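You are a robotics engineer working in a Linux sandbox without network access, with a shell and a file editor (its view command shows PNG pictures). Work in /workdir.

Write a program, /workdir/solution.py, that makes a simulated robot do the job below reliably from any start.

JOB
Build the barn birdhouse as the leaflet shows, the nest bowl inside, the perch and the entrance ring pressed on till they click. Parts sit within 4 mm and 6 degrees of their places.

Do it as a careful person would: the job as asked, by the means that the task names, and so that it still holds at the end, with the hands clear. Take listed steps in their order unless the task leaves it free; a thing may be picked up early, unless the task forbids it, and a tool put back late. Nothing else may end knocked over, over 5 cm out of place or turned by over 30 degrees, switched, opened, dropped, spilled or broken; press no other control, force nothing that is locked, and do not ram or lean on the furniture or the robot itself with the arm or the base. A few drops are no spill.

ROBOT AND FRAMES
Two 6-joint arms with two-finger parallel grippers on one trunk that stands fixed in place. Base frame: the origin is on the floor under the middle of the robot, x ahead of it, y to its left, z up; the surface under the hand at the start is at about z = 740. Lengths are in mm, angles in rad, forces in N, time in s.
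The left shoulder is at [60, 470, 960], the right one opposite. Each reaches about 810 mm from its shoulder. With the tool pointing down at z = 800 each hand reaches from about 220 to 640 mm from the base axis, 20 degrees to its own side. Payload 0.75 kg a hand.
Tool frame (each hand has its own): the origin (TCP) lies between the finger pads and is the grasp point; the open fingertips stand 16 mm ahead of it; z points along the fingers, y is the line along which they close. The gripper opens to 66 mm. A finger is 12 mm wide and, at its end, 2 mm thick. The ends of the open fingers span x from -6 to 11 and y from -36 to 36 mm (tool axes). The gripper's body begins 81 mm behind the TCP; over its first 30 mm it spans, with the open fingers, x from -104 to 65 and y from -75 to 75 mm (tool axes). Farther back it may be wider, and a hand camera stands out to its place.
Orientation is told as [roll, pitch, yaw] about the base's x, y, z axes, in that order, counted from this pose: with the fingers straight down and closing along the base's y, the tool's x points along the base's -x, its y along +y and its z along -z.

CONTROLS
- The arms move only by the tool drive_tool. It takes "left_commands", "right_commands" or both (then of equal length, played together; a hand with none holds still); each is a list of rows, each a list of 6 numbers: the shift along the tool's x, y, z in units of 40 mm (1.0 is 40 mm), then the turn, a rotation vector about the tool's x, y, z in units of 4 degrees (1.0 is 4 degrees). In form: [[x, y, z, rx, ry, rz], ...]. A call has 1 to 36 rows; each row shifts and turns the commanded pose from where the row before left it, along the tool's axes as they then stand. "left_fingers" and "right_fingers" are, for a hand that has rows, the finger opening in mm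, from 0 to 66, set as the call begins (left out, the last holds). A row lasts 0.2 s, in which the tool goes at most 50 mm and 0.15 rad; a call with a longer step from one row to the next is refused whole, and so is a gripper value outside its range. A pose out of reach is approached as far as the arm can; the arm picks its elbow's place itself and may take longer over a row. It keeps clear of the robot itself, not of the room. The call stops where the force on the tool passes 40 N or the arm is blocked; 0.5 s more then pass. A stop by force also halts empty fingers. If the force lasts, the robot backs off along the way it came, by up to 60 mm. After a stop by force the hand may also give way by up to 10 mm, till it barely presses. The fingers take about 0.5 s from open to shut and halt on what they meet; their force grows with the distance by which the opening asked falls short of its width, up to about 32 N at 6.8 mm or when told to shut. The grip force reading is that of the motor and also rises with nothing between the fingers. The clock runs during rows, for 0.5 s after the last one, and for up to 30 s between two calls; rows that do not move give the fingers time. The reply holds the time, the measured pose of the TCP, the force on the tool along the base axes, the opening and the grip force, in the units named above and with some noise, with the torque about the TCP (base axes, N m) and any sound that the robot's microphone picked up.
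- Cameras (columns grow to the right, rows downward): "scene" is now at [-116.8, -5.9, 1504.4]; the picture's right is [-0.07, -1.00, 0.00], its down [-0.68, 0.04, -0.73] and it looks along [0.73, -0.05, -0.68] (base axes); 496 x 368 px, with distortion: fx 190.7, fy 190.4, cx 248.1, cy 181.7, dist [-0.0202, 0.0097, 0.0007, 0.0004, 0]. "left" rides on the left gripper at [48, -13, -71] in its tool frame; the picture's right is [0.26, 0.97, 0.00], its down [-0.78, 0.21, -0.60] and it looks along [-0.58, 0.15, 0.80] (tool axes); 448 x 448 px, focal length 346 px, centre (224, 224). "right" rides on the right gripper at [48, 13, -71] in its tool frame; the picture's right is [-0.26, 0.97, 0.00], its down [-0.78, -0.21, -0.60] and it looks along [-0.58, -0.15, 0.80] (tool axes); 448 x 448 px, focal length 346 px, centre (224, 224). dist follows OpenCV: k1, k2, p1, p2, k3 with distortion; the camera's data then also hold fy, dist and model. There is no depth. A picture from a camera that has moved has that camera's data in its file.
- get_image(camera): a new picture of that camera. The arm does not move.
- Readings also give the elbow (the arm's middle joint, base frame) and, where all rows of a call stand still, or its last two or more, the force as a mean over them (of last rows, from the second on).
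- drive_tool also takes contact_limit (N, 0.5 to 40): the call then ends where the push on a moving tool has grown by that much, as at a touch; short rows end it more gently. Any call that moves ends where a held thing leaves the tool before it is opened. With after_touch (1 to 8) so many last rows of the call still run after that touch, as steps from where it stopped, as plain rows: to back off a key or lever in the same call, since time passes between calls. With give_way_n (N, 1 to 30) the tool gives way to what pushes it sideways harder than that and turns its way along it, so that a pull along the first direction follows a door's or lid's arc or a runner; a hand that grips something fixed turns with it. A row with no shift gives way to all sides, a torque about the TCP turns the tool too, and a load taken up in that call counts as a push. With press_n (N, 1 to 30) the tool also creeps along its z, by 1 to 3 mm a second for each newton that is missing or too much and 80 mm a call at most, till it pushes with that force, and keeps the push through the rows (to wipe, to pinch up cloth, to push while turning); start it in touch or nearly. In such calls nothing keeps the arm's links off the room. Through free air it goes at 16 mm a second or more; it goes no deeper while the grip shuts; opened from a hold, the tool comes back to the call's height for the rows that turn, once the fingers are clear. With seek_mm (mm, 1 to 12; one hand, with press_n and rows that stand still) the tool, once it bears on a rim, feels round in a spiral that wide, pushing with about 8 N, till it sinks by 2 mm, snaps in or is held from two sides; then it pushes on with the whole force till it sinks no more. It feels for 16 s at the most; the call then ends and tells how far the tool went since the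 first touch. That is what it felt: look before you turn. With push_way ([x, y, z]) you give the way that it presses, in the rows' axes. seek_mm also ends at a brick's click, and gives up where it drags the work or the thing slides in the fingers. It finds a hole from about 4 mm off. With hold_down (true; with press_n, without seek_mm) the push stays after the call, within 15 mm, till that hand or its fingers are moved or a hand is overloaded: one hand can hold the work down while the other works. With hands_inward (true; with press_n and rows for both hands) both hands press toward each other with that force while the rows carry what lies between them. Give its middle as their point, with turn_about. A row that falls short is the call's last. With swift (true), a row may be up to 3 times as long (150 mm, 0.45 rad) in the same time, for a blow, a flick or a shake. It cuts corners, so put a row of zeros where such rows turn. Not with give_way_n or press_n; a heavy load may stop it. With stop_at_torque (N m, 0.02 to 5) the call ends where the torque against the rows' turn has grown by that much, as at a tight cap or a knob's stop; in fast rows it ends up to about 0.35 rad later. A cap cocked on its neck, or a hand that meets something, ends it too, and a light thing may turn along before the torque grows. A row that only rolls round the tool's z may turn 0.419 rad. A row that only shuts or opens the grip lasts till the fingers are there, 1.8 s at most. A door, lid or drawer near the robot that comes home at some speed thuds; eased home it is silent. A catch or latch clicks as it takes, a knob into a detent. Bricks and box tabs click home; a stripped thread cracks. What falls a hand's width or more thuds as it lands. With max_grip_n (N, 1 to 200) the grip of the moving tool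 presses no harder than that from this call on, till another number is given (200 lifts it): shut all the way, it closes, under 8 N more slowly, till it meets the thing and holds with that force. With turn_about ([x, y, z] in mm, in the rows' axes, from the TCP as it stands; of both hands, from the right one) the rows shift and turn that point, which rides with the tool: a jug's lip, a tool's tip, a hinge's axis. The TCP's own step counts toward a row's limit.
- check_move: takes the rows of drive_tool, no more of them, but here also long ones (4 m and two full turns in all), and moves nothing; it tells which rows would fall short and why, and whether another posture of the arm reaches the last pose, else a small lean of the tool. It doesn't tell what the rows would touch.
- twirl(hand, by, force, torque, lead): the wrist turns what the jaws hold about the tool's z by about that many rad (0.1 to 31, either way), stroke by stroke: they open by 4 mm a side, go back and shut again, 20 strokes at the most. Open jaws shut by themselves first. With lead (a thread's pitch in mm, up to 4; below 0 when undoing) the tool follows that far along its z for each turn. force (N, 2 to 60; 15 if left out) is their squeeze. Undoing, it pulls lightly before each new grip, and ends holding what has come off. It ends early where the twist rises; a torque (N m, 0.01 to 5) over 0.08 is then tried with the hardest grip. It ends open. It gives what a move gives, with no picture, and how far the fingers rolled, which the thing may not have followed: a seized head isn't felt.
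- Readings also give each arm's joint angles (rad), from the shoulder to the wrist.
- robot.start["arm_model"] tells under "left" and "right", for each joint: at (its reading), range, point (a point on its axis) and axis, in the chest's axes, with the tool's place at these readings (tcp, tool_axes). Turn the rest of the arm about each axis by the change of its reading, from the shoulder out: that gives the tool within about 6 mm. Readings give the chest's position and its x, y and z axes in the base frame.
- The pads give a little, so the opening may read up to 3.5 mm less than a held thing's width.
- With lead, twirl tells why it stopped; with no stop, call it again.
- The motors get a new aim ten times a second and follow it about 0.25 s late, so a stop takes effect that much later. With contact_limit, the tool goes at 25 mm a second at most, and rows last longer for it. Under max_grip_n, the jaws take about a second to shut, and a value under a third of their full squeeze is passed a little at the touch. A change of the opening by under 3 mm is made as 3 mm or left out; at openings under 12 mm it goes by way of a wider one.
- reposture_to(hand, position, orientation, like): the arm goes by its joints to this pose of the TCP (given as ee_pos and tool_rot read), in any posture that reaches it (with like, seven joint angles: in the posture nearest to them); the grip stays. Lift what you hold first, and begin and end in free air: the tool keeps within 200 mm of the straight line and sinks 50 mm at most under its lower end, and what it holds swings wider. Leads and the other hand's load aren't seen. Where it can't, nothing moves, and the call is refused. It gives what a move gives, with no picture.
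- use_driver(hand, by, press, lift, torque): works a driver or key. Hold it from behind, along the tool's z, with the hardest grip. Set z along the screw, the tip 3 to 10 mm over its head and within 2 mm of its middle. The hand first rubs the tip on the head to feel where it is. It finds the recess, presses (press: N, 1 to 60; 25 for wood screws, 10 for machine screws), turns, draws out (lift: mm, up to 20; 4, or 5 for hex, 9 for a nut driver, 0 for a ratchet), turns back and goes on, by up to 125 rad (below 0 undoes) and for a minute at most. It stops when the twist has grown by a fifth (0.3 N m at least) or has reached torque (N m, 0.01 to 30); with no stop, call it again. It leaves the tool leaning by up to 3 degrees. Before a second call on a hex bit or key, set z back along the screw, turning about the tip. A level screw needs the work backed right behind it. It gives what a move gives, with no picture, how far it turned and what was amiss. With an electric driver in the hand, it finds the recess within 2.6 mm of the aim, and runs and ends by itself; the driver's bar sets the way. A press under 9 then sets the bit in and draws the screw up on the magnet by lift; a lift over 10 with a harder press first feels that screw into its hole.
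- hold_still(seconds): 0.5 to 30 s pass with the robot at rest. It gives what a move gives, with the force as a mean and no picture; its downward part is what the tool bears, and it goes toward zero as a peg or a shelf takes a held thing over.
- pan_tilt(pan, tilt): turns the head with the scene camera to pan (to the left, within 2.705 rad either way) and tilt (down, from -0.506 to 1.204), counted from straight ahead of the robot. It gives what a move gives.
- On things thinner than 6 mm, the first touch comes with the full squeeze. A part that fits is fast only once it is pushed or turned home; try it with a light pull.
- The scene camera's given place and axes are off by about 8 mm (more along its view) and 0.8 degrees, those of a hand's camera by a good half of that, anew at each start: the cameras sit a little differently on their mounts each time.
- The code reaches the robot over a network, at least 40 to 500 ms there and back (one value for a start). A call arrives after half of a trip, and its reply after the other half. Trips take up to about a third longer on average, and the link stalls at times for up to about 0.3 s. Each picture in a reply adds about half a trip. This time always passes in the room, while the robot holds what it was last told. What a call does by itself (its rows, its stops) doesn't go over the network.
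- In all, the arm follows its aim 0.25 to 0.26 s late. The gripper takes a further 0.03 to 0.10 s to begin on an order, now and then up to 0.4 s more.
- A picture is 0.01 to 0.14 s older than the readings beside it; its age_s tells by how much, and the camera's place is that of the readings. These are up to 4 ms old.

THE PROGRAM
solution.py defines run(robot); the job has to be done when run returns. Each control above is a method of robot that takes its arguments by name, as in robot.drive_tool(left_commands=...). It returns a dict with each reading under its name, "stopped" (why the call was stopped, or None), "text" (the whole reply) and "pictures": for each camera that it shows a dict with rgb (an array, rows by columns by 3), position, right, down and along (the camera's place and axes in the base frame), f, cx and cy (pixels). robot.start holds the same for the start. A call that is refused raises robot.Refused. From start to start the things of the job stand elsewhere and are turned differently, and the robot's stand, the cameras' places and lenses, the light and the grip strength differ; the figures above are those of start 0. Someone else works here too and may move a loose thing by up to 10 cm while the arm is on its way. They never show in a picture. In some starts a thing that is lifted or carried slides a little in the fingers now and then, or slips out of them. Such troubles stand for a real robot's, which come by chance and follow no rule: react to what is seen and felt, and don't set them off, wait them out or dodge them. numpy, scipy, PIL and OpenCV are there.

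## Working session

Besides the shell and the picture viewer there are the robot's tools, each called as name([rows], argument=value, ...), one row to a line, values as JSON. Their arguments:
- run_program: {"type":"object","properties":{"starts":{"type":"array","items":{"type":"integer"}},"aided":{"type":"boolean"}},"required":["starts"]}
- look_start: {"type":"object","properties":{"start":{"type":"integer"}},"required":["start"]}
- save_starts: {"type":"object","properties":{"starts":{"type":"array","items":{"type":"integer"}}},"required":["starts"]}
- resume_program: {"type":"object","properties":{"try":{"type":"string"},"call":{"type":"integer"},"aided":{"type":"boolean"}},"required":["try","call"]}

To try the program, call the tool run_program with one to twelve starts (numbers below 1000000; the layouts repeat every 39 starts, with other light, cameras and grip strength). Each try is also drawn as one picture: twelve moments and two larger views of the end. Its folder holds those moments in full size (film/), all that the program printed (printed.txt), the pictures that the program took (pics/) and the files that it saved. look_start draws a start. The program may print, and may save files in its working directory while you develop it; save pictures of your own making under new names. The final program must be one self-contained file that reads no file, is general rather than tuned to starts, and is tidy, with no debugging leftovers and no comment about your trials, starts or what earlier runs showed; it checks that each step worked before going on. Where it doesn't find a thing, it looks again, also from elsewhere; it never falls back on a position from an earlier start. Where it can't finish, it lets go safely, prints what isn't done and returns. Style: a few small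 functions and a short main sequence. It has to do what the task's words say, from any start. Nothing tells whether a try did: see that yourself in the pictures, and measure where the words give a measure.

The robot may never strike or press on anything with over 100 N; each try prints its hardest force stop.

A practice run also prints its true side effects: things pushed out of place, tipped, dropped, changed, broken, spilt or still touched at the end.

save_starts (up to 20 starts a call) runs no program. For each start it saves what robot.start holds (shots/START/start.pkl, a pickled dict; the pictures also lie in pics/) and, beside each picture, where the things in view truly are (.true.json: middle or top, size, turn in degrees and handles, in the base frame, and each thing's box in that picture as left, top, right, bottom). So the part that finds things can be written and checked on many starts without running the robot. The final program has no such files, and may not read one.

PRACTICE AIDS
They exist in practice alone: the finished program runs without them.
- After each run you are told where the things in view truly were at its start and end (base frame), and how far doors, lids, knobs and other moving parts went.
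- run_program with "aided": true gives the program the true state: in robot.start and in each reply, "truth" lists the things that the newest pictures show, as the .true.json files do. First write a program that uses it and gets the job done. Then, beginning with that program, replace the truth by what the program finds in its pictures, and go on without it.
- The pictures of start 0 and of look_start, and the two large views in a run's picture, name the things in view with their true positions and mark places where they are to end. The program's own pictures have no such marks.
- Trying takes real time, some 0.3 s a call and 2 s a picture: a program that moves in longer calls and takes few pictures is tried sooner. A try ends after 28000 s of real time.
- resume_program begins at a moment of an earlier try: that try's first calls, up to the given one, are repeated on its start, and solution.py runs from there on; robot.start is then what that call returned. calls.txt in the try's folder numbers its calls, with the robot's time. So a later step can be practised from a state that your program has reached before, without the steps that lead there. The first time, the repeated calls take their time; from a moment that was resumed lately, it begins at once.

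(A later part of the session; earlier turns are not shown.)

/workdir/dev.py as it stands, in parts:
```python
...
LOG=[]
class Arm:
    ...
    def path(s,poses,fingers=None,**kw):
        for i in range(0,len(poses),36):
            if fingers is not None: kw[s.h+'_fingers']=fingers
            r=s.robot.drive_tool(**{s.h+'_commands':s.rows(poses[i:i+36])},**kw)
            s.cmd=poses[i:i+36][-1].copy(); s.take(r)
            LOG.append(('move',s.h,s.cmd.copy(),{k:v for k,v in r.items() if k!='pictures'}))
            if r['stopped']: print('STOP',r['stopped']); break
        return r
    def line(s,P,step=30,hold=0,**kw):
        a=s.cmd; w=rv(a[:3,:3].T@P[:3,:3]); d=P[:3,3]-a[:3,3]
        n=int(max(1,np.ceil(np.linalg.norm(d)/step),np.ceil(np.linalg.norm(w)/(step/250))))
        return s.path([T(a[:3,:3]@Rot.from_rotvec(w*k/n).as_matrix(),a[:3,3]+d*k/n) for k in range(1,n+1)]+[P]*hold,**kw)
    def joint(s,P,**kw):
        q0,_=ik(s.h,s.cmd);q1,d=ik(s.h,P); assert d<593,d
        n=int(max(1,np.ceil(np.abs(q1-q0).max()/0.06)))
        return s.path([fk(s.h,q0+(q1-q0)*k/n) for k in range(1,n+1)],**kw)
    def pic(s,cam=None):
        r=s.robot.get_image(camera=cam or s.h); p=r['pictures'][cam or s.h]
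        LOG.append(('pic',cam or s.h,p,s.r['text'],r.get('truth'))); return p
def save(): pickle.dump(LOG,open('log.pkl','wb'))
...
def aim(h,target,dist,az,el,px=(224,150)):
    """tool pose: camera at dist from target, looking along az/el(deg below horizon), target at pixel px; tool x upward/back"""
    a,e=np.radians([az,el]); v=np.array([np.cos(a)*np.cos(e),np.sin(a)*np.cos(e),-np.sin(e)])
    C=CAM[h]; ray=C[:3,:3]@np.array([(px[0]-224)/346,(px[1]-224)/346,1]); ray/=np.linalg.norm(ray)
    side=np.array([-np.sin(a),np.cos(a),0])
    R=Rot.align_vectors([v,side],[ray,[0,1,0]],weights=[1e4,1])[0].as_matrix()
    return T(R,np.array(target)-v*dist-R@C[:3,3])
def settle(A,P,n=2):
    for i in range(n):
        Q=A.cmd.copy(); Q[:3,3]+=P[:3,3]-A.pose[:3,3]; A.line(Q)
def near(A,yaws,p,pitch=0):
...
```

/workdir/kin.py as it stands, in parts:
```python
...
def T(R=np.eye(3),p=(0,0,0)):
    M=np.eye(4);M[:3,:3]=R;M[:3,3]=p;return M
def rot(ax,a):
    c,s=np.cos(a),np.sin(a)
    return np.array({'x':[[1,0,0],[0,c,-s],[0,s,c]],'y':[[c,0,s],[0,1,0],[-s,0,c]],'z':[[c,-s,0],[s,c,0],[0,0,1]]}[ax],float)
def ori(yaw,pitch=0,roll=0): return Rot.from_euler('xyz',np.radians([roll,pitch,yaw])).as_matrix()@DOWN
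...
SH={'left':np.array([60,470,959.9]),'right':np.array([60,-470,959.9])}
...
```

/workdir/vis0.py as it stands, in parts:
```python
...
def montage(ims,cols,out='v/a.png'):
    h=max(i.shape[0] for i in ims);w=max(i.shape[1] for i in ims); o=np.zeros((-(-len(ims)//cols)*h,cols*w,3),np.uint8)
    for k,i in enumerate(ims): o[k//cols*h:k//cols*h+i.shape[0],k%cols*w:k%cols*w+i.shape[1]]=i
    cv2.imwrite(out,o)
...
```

run_program(starts=[0], aided=true)

```text
start 0: the program ran to its end; ended at 716 s after 273 calls; force stops 0; side effects: bird front on the floor; picture: runs/006_start0/film.png
truly, at the start (base frame, mm): birdhouse floor middle [460.0, -33.0, 759.0], turned -103.0 degrees; nest bowl middle [372.0, -174.0, 763.0], turned 97.0 degrees; front gable middle [575.0, 160.0, 820.0], turned -90.0 degrees; flower gable middle [580.0, 305.0, 820.0], turned -90.0 degrees; window wall middle [480.0, 302.0, 804.0], turned -90.0 degrees; roof panel middle [580.0, -275.0, 783.0], turned -170.0 degrees; window wall middle [480.0, 158.0, 804.0], turned -90.0 degrees; roof panel middle [510.0, -275.0, 783.0], turned -170.0 degrees; ridge beam middle [334.0, 244.0, 765.0], turned -87.0 degrees; wooden cupola middle [340.0, 365.0, 763.0], turned -139.0 degrees; cupola roof middle [284.0, 101.0, 758.0], turned 177.0 degrees; rooster vane middle [425.0, -222.0, 772.0], turned -90.0 degrees; entrance ring middle [313.0, -350.0, 752.0], turned 109.0 degrees; wooden perch middle [385.0, -387.0, 752.0], turned -8.0 degrees; birdhouse project board middle [450.0, -20.0, 749.0], turned -90.0 degrees
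truly, at the end (base frame, mm): birdhouse floor middle [458.0, -34.0, 759.0], turned -103.0 degrees; nest bowl middle [372.0, -491.0, 757.0], turned 83.0 degrees; flower gable middle [579.0, 303.0, 820.0], turned -90.0 degrees; window wall middle [477.0, 565.0, 744.0], turned 2.0 degrees; roof panel middle [576.0, -277.0, 783.0], turned -174.0 degrees; window wall middle [482.0, 157.0, 804.0], turned -90.0 degrees; roof panel middle [367.0, -593.0, 777.0], turned -90.0 degrees; ridge beam middle [334.0, 447.0, 747.0], turned 87.0 degrees; wooden cupola middle [334.0, 515.0, 757.0], turned -88.0 degrees; cupola roof middle [320.0, 581.0, 752.0], turned -87.0 degrees; rooster vane middle [301.0, -495.0, 756.0], turned -179.0 degrees; entrance ring middle [455.0, -514.0, 764.0], turned 84.0 degrees; wooden perch middle [382.0, -388.0, 753.0], turned -8.0 degrees; birdhouse project board middle [448.0, -21.0, 749.0], turned -90.0 degrees; painted t-shirt middle [734.0, -558.0, 772.0], its own corners (two of the hem, then the upper outer ends) [[730.0, -479.0, 741.0], [738.0, -551.0, 741.0], [636.0, -607.0, 741.0], [811.0, -503.0, 741.0]], the middle of its top edge [712.0, -642.0, 745.0], 20% lying open
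wooden cupola 26.8 [ 0.2  0.7 -2.2]
cupola roof 37.0 [ 3.6 -1.4  0.9]
ridge beam 13.0 [-1.2  1.2 -1.8]
window wall 7.0 [ 0.   0.3 -0.6]
front gable 13.4 [-0.7  0.2 -1.6]
rooster vane 5.5 [-0.4 -0.1 -1.7]
nest bowl 48.4 [-0.9  0.7 -2.1]
entrance ring 46.9 [ 0.8 -1.2 -1.8]
roof panel 6.8 [-2.4  0.  -5.4]
```

```bash
cd /workdir; cat > ld.py <<'E'
import pickle
from dev import *
from vis0 import *
def groups(run):
    G={};cur=[]
    for l in pickle.load(open(f'runs/{run}/log.pkl','rb')):
        if l[0]=='pic': l[2]['text']=l[3]; l[2]['cam']=l[1]; cur.append(l[2])
        if l[0]=='name': G[l[1]]=cur;cur=[]
    return G
E
python3 -c "
from ld import *
G=groups('006_start0')
montage([p['rgb'][::-1,::-1,::-1][74:374,74:374] for k in ('wooden cupola','cupola roof','rooster vane','nest bowl','entrance ring') for p in G[k]],6)
montage([p['rgb'][::-1,::-1,::-1][50:400,60:390] for k in ('ridge beam','window wall','front gable','roof panel') for p in G[k]],6,'v/b.png')
"
```

```text
(no output)
```

View /workdir/v/a.png

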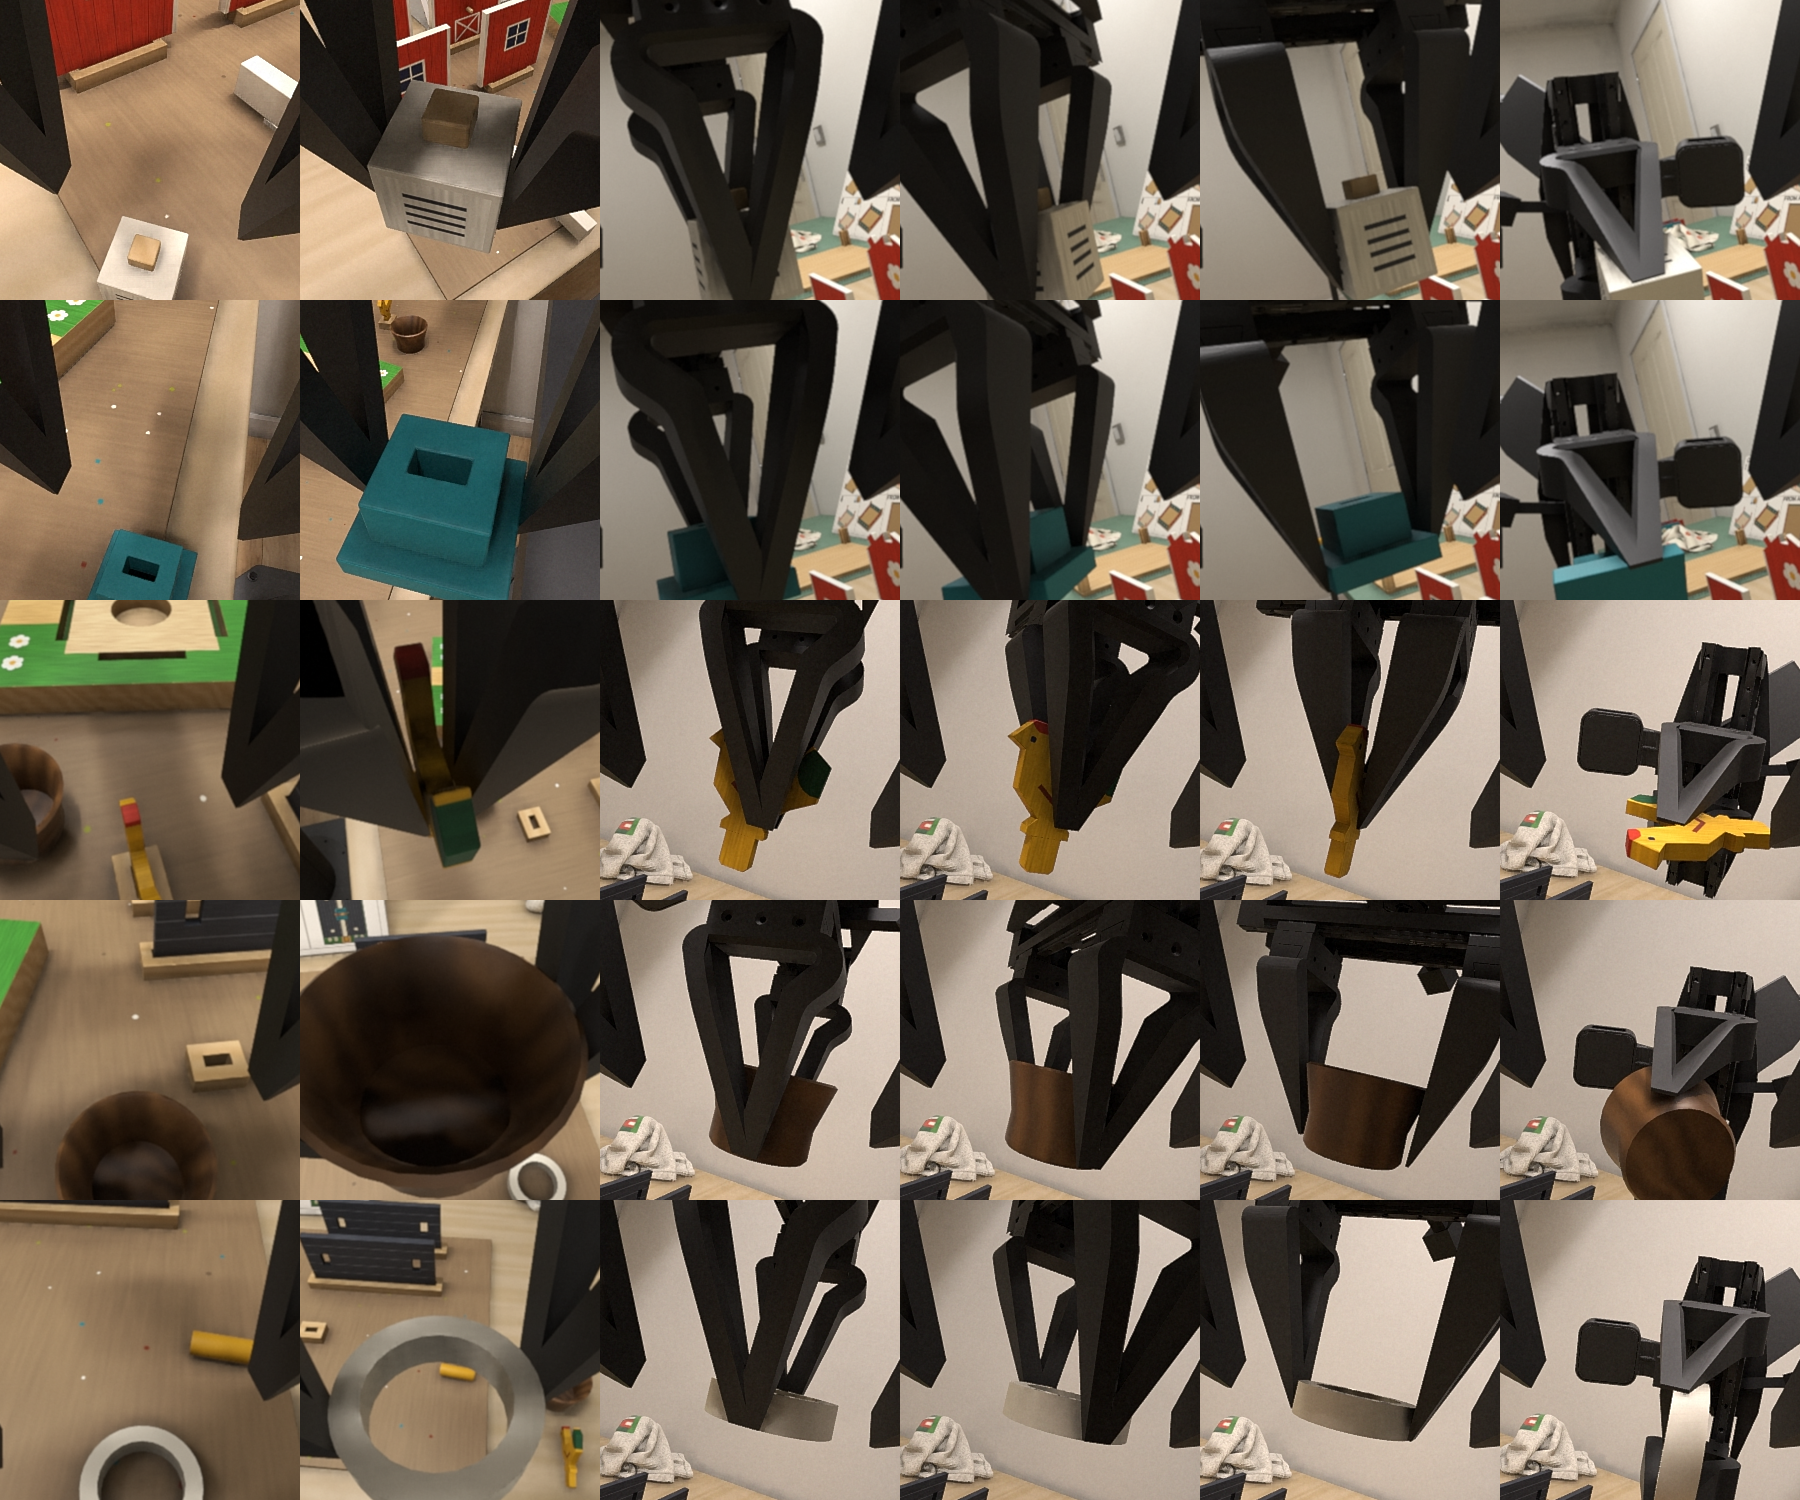

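View /workdir/v/b.png

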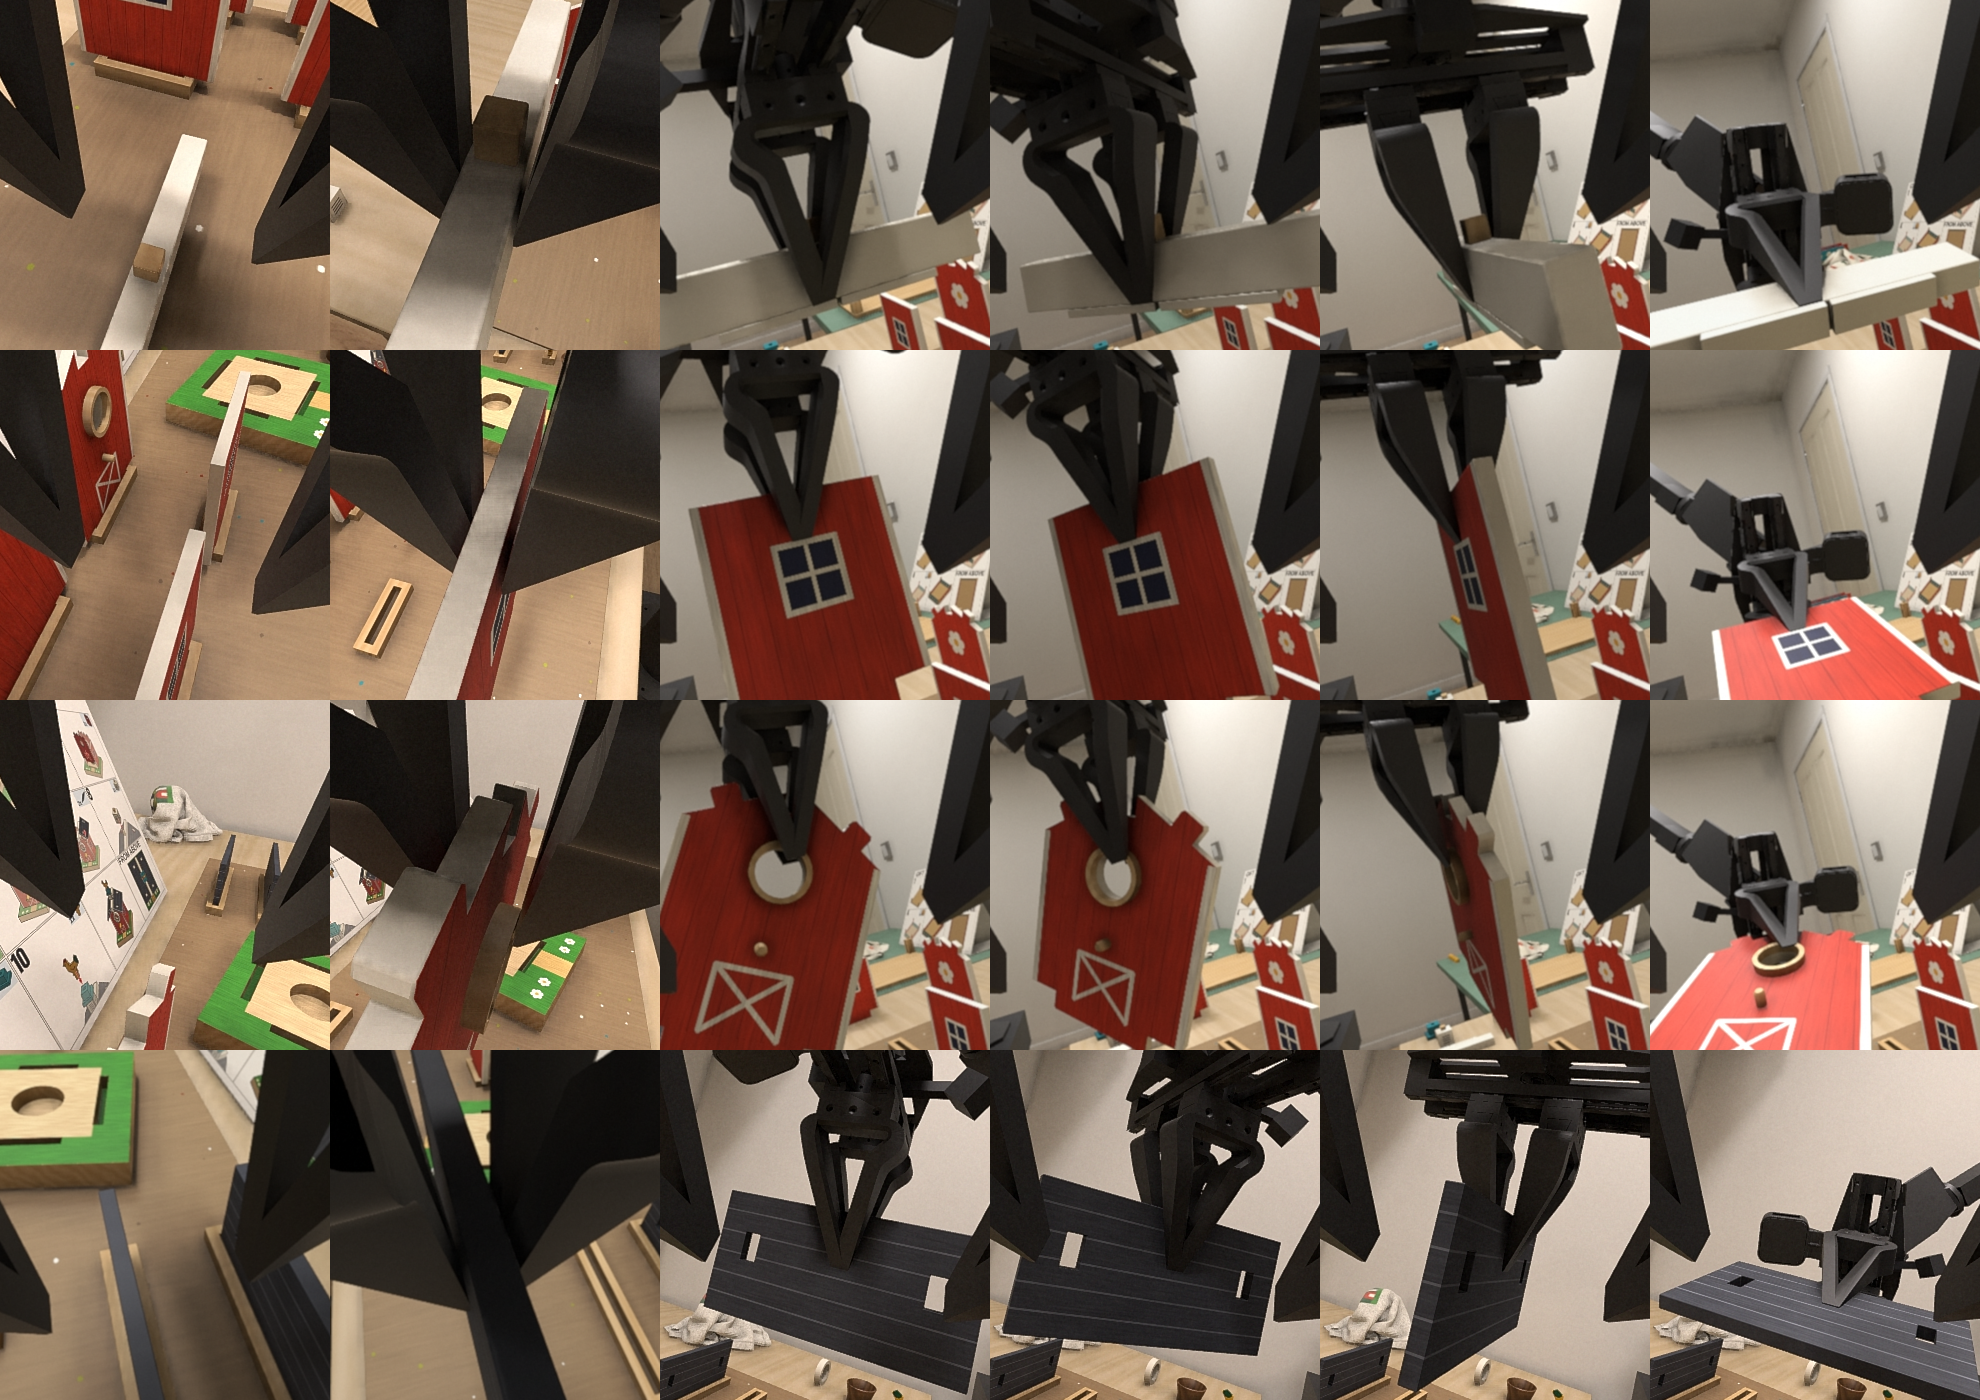

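```bash
cd /workdir; python3 -c "
from ld import *
G=groups('006_start0')
def z(k,i,c,s): 
    im=G[k][i]['rgb'][::-1,::-1,::-1][c[1]:c[3],c[0]:c[2]]; return cv2.resize((255*(im/255.)**.75).astype(np.uint8),None,fx=s,fy=s,interpolation=cv2.INTER_CUBIC)
montage([z('ridge beam',2,(0,188,448,448),2),z('ridge beam',5,(0,188,448,448),2),z('ridge beam',3,(0,188,448,448),2),z('ridge beam',4,(150,248,448,448),2.6),z('window wall',2,(100,298,400,448),3),z('front gable',3,(80,278,330,448),3)],2)
"
```

```text
(no output)
```

View /workdir/v/a.png

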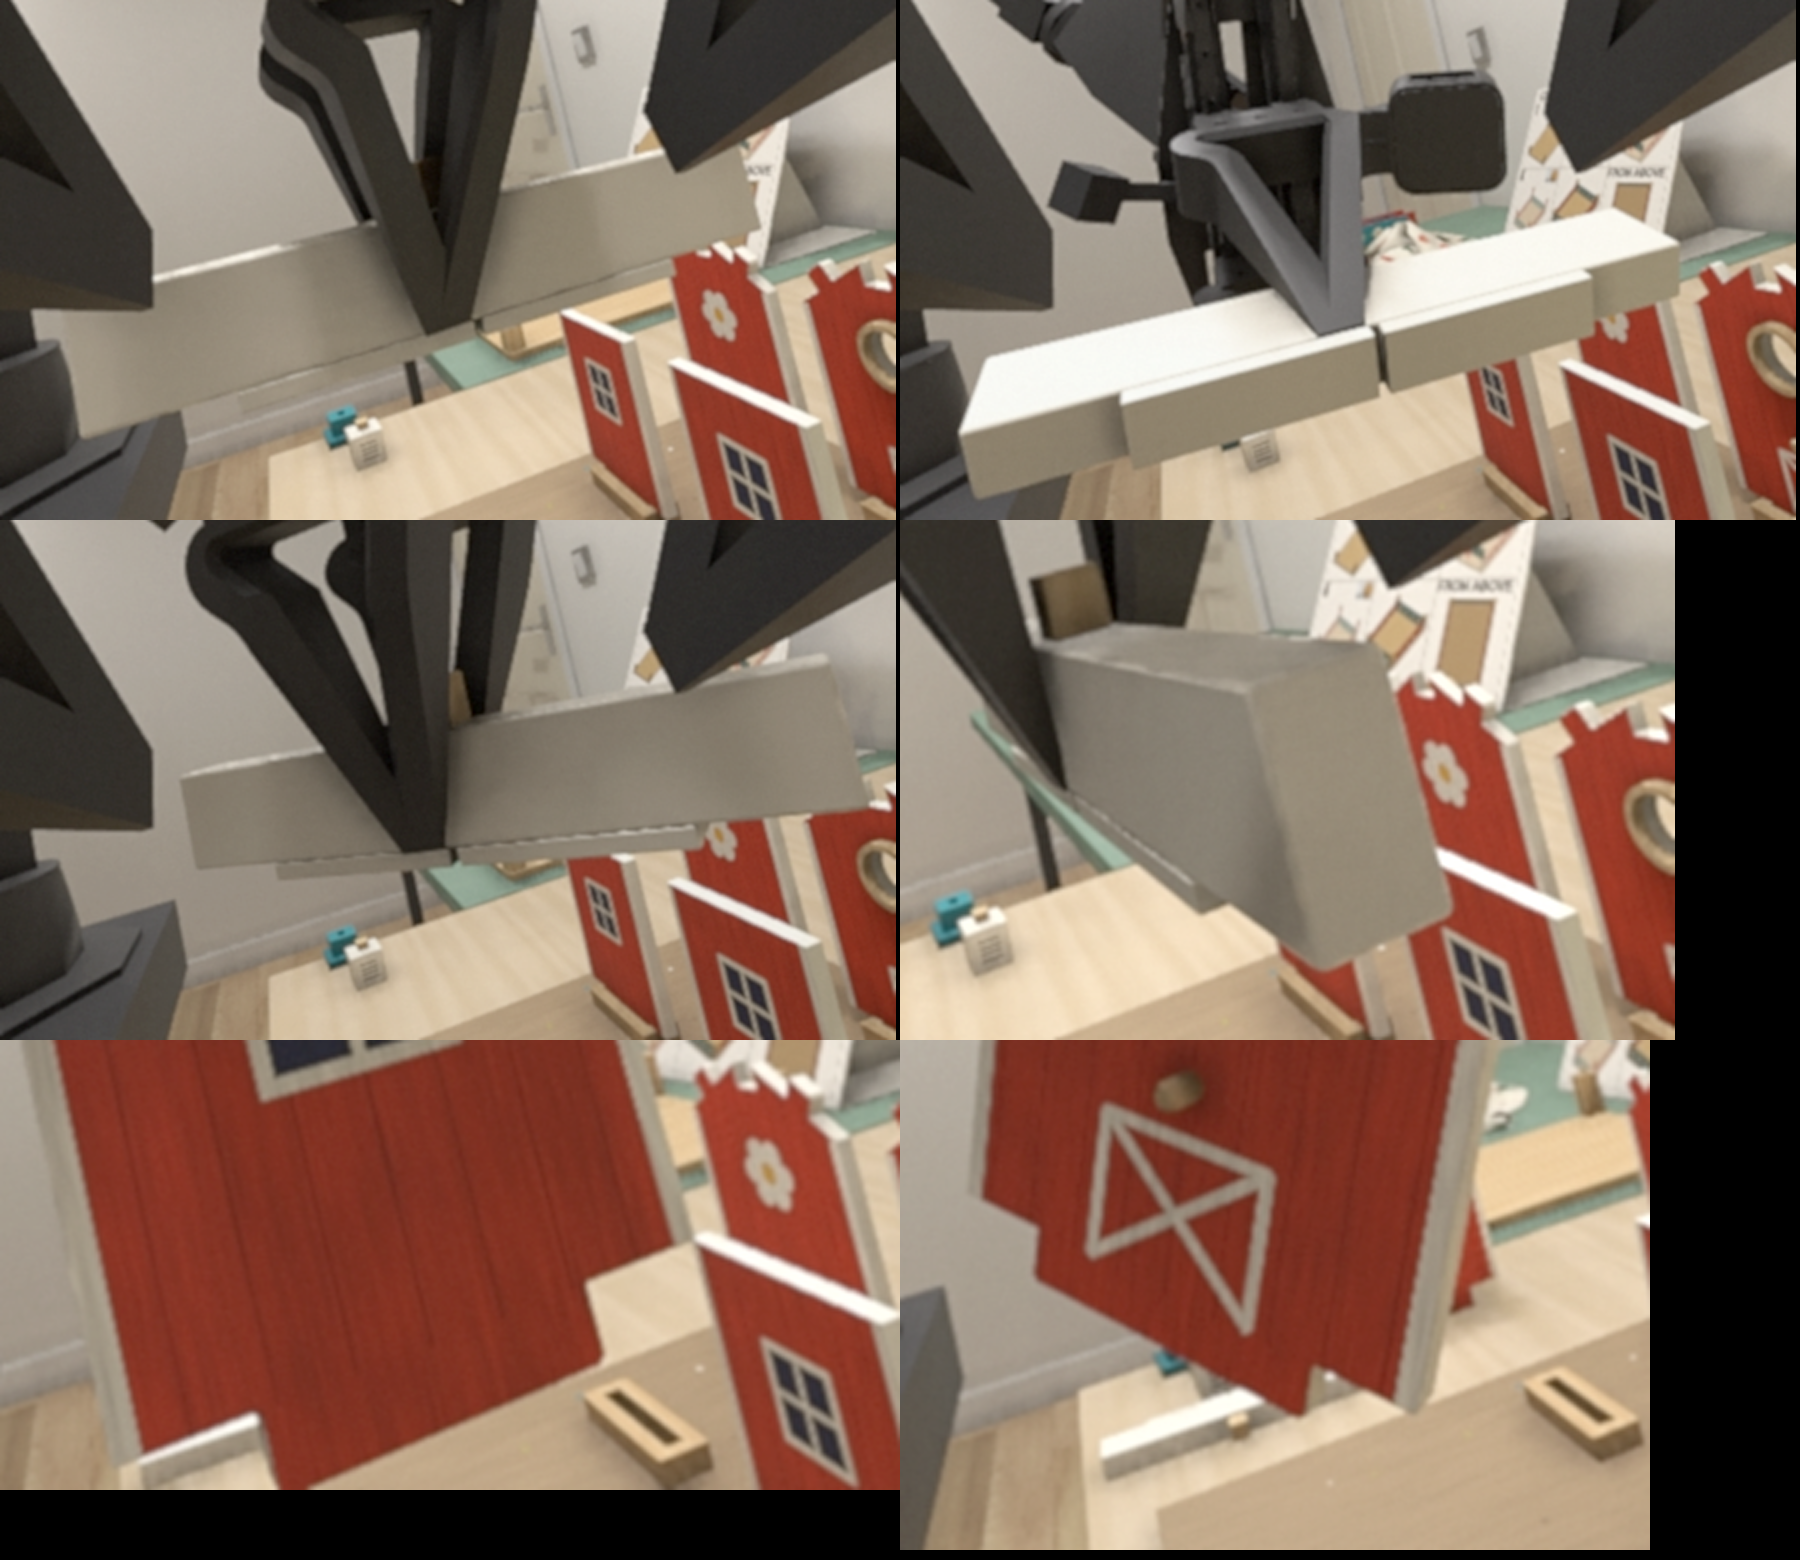

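```bash
cd /workdir; python3 -c "
from ld import *
ims=[]
for s in range(2,26):
    for c in ('left','right')[s%2:s%2+1]:
        im=cv2.imread(f'shots/{s}/pics/000_{c}.png')[::-1,::-1].copy(); im=cv2.resize(im,(320,320),interpolation=cv2.INTER_AREA); cv2.putText(im,str(s),(5,25),0,.8,(255,255,0),2); ims.append(im)
montage(ims,6)
for s in range(39):
    o=[]
    for c in ('left','right'):
        g=cv2.imread(f'shots/{s}/pics/000_{c}.png',0).astype(np.float32)
        a=np.abs(cv2.Sobel(g,-1,1,0,ksize=1)); b=np.abs(cv2.Sobel(cv2.GaussianBlur(g,(0,0),1.5),-1,1,0,ksize=1))
        o.append(round(float(np.percentile(a,99.5)/np.percentile(b,99.5)),2))
    print(s,o,end='; ')
"
```

```text
0 [2.24, 1.66]; 1 [2.31, 2.74]; 2 [1.78, 2.11]; 3 [2.41, 2.44]; 4 [2.25, 1.85]; 5 [1.56, 2.24]; 6 [2.34, 1.65]; 7 [1.81, 1.85]; 8 [2.04, 1.74]; 9 [2.14, 1.67]; 10 [1.96, 1.79]; 11 [2.23, 2.07]; 12 [2.03, 1.66]; 13 [1.63, 2.06]; 14 [1.63, 1.71]; 15 [2.08, 2.22]; 16 [2.19, 1.61]; 17 [2.03, 1.73]; 18 [1.87, 2.1]; 19 [1.73, 2.76]; 20 [1.87, 2.35]; 21 [2.09, 1.67]; 22 [2.32, 1.64]; 23 [1.8, 2.25]; 24 [2.37, 1.94]; 25 [1.98, 2.44]; 26 [1.96, 2.2]; 27 [2.03, 1.78]; 28 [1.95, 2.46]; 29 [1.97, 2.37]; 30 [1.63, 1.93]; 31 [1.99, 1.91]; 32 [2.05, 1.97]; 33 [2.95, 2.27]; 34 [2.46, 1.71]; 35 [1.54, 2.58]; 36 [2.19, 1.66]; 37 [2.2, 2.08]; 38 [2.81, 2.06]; 
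```

View /workdir/v/a.png

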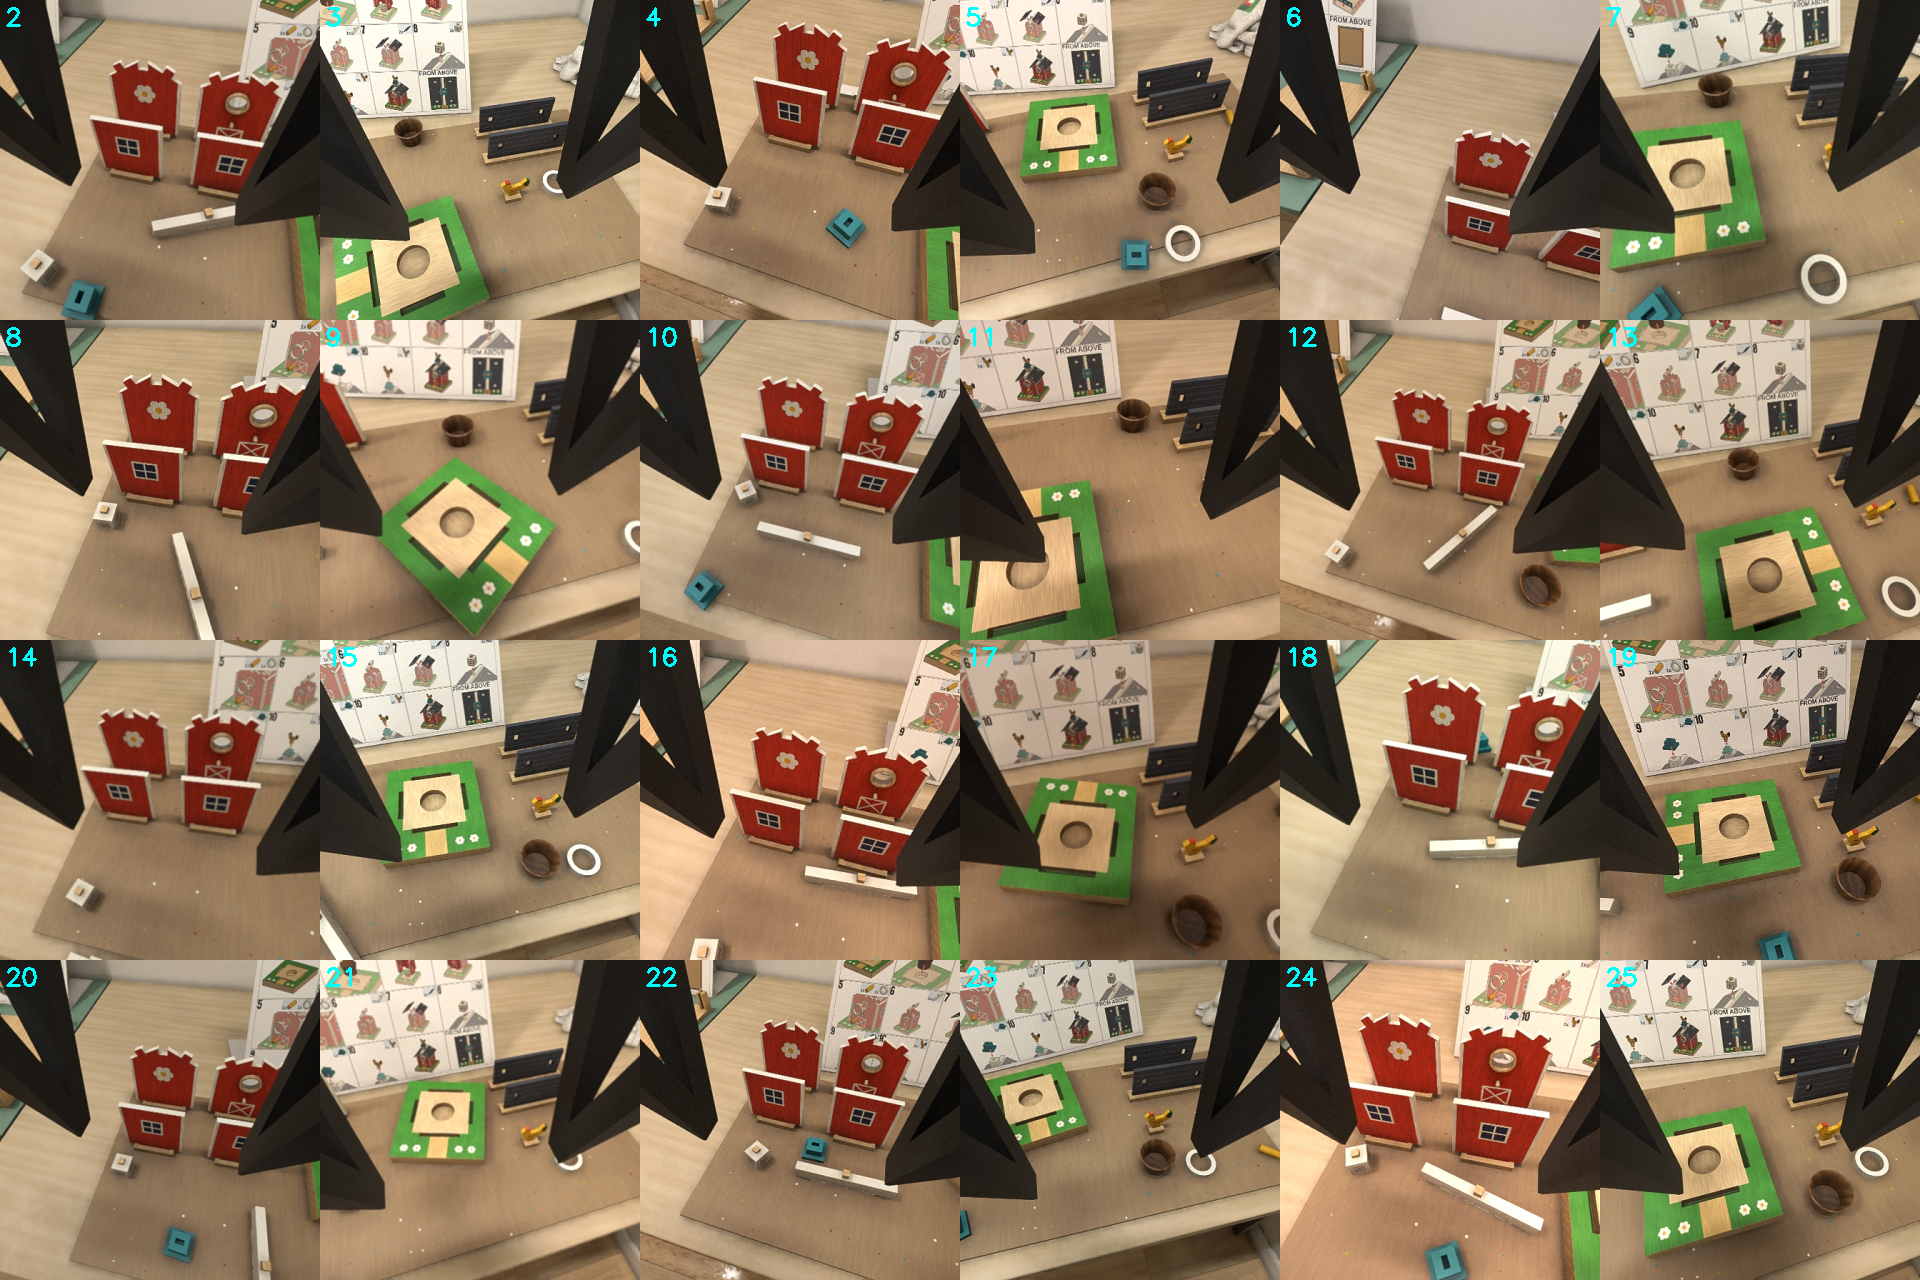

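```bash
cd /workdir
cat > solution.py <<'E'
import sys; sys.path.insert(0,'/workdir')
from dev import *
def run(robot):
    L,R=Arm(robot,'left'),Arm(robot,'right')
    tr={}
    for t in robot.start['truth']: tr.setdefault(t['name'],[]).append(t)
    def inspect(A,B,name,dz,yaws,L_,dist,views,k=0,drop=None,op=50):
        t=tr[name][k]; p=np.array(t['centre']); p[2]=t['foot_top_z'][1]-dz
        s=1 if A.h=='left' else -1
        B.joint(T(ori(0),[300,-s*260,1050]))
        P=near(A,[t['yaw']*(name not in('roof panel',))+y for y in yaws],p); U=P.copy(); U[2,3]+=70
        H=U.copy(); H[2,3]=1020; H[:2,3]=.7*H[:2,3]+.3*SH[A.h][:2]
        A.joint(H,fingers=op); A.joint(U); settle(A,U,1); A.pic(); 
        Q=A.cmd.copy(); Q[2,3]-=55; A.line(Q); settle(A,P,2); A.path([A.cmd]*4,fingers=0); print(name,A.width,A.pose[:3,3]-p)
        A.line(U); A.joint(H); A.pic()
        c=np.array([300,s*40,960])
        for tilt,yaw in views:
            Rm=rot('x',-s*np.radians(tilt))@ori(yaw*s)
            A.joint(T(Rm,c-Rm[:,2]*L_)); cc=A.pose[:3,3]+A.pose[:3,2]*L_
            V=aim(B.h,cc,dist,s*90,10,px=(224,160)); B.joint(V); settle(B,V,1); B.pic()
        B.joint(T(ori(0),[300,-s*260,1050]))
        A.joint(T(ori(0),[drop[0],drop[1],1000])); A.line(T(ori(0),[drop[0],drop[1],770+2*L_])); A.path([A.cmd]*3,fingers=66); A.line(T(ori(0),[drop[0],drop[1],1000]))
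        LOG.append(('name',name)); save()
    V=[(0,-90),(60,-90),(100,-90),(100,-30)]
    inspect(L,R,'wooden cupola',8,[0,90,180,270],10,110,V,drop=(330,400))
    inspect(L,R,'cupola roof',0,[0,90,180,270],12,110,V,drop=(330,450))
    V=[(0,0),(0,-40),(0,-85),(0,-180),(60,-20)]
    inspect(L,R,'window wall',5,[0,180],55,190,V,drop=(450,400))
    inspect(L,R,'flower gable',10,[0,180],62,220,V,drop=(450,400))
    inspect(L,R,'front gable',10,[0,180],62,220,V,drop=(450,400))
    inspect(R,L,'rooster vane',8,[0,180],16,120,V,drop=(330,-560))
    inspect(R,L,'entrance ring',-6,[0,45,90,135,180,270],12,120,[(0,-90),(60,-90),(100,-90)],drop=(400,-560),op=66)
    inspect(R,L,'wooden perch',-6,[0,90,180,270],12,100,[(0,-90),(0,0),(0,90),(0,-60),(100,-90)],drop=(400,-560),op=66)
    inspect(R,L,'roof panel',5,[90,270],32,200,V,k=1,drop=(380,-600))
E
```

```text
(no output)
```

run_program(starts=[1], aided=true)

```text
start 1: the program crashed; ended at 345 s after 152 calls; force stops 1, the hardest at 40 N; side effects: bird hat on the floor; picture: runs/007_start1/film.png
truly, at the start (base frame, mm): birdhouse floor middle [391.0, -113.0, 759.0], turned -89.0 degrees; nest bowl middle [360.0, -252.0, 763.0], turned -179.0 degrees; front gable middle [577.0, 55.0, 820.0], turned -89.0 degrees; flower gable middle [580.0, 200.0, 820.0], turned -89.0 degrees; window wall middle [480.0, 196.0, 804.0], turned -89.0 degrees; roof panel middle [586.0, -380.0, 783.0], turned -91.0 degrees; window wall middle [481.0, 52.0, 804.0], turned -89.0 degrees; roof panel middle [516.0, -380.0, 783.0], turned -91.0 degrees; ridge beam middle [345.0, 137.0, 765.0], turned -93.0 degrees; wooden cupola middle [407.0, 204.0, 763.0], turned -10.0 degrees; cupola roof middle [299.0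, 193.0, 758.0], turned 134.0 degrees; rooster vane middle [430.0, -328.0, 772.0], turned -89.0 degrees; entrance ring middle [320.0, -333.0, 752.0], turned 151.0 degrees; wooden perch middle [477.0, -453.0, 752.0], turned 133.0 degrees; birdhouse project board middle [453.0, -126.0, 749.0], turned -89.0 degrees
truly, at the end (base frame, mm): birdhouse floor middle [391.0, -113.0, 759.0], turned -89.0 degrees; nest bowl middle [360.0, -252.0, 763.0], turned -179.0 degrees; front gable middle [577.0, 55.0, 820.0], turned -89.0 degrees; flower gable middle [409.0, 352.0, 750.0], turned 13.0 degrees; window wall middle [487.0, 354.0, 744.0], turned 22.0 degrees; roof panel middle [586.0, -380.0, 783.0], turned -6.0 degrees; window wall middle [481.0, 52.0, 804.0], turned -89.0 degrees; roof panel middle [516.0, -380.0, 783.0], turned -6.0 degrees; ridge beam middle [345.0, 137.0, 765.0], turned -93.0 degrees; wooden cupola middle [305.0, 458.0, 754.0], turned -33.0 degrees; rooster vane middle [430.0, -328.0, 772.0], turned -89.0 degrees; entrance ring middle [320.0, -333.0, 752.0], turned 151.0 degrees; wooden perch middle [477.0, -453.0, 752.0], turned 133.0 degrees; birdhouse project board middle [453.0, -126.0, 749.0], turned -89.0 degrees
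wooden cupola 27.4 [-1.   0.3 -2.6]
STOP stopped in row 36 (right hand): the force on the tool passed its limit at 40 N (the readings are from after the stop) (hand on the other arm); the commanded pose is now the measured one
cupola roof 37.0 [-0.3  0.7 -1.7]
window wall 7.0 [-0.7  0.4 -2.7]
flower gable 7.4 [ 0.5 -0.6 -0.7]
Traceback (most recent call last):
  File "solution.py", line 30, in run
    inspect(L,R,'front gable',10,[0,180],62,220,V,drop=(450,400))
    ~~~~~~~^^^^^^^^^^^^^^^^^^^^^^^^^^^^^^^^^^^^^^^^^^^^^^^^^^^^^^
  File "solution.py", line 13, in inspect
    A.joint(H,fingers=op); A.joint(U); settle(A,U,1); A.pic();
                           ~~~~~~~^^^
  File "/workdir/dev.py", line 28, in joint
    q0,_=ik(s.h,s.cmd);q1,d=ik(s.h,P); assert d<593,d
                                              ^^^^^
AssertionError: 690.4243912261502
```

```bash
cd /workdir; python3 -c "
from ld import *
G=groups('007_start1')
f=lambda p:(255*(p['rgb'][::-1,::-1,::-1]/255.)**.8).astype(np.uint8)
montage([f(p)[110:448,50:400] for k in ('wooden cupola','cupola roof') for p in G[k][1:]]+[f(p)[110:448,50:400] for k in ('window wall','flower gable') for p in G[k][2:]],5)
"
```

```text
(no output)
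```

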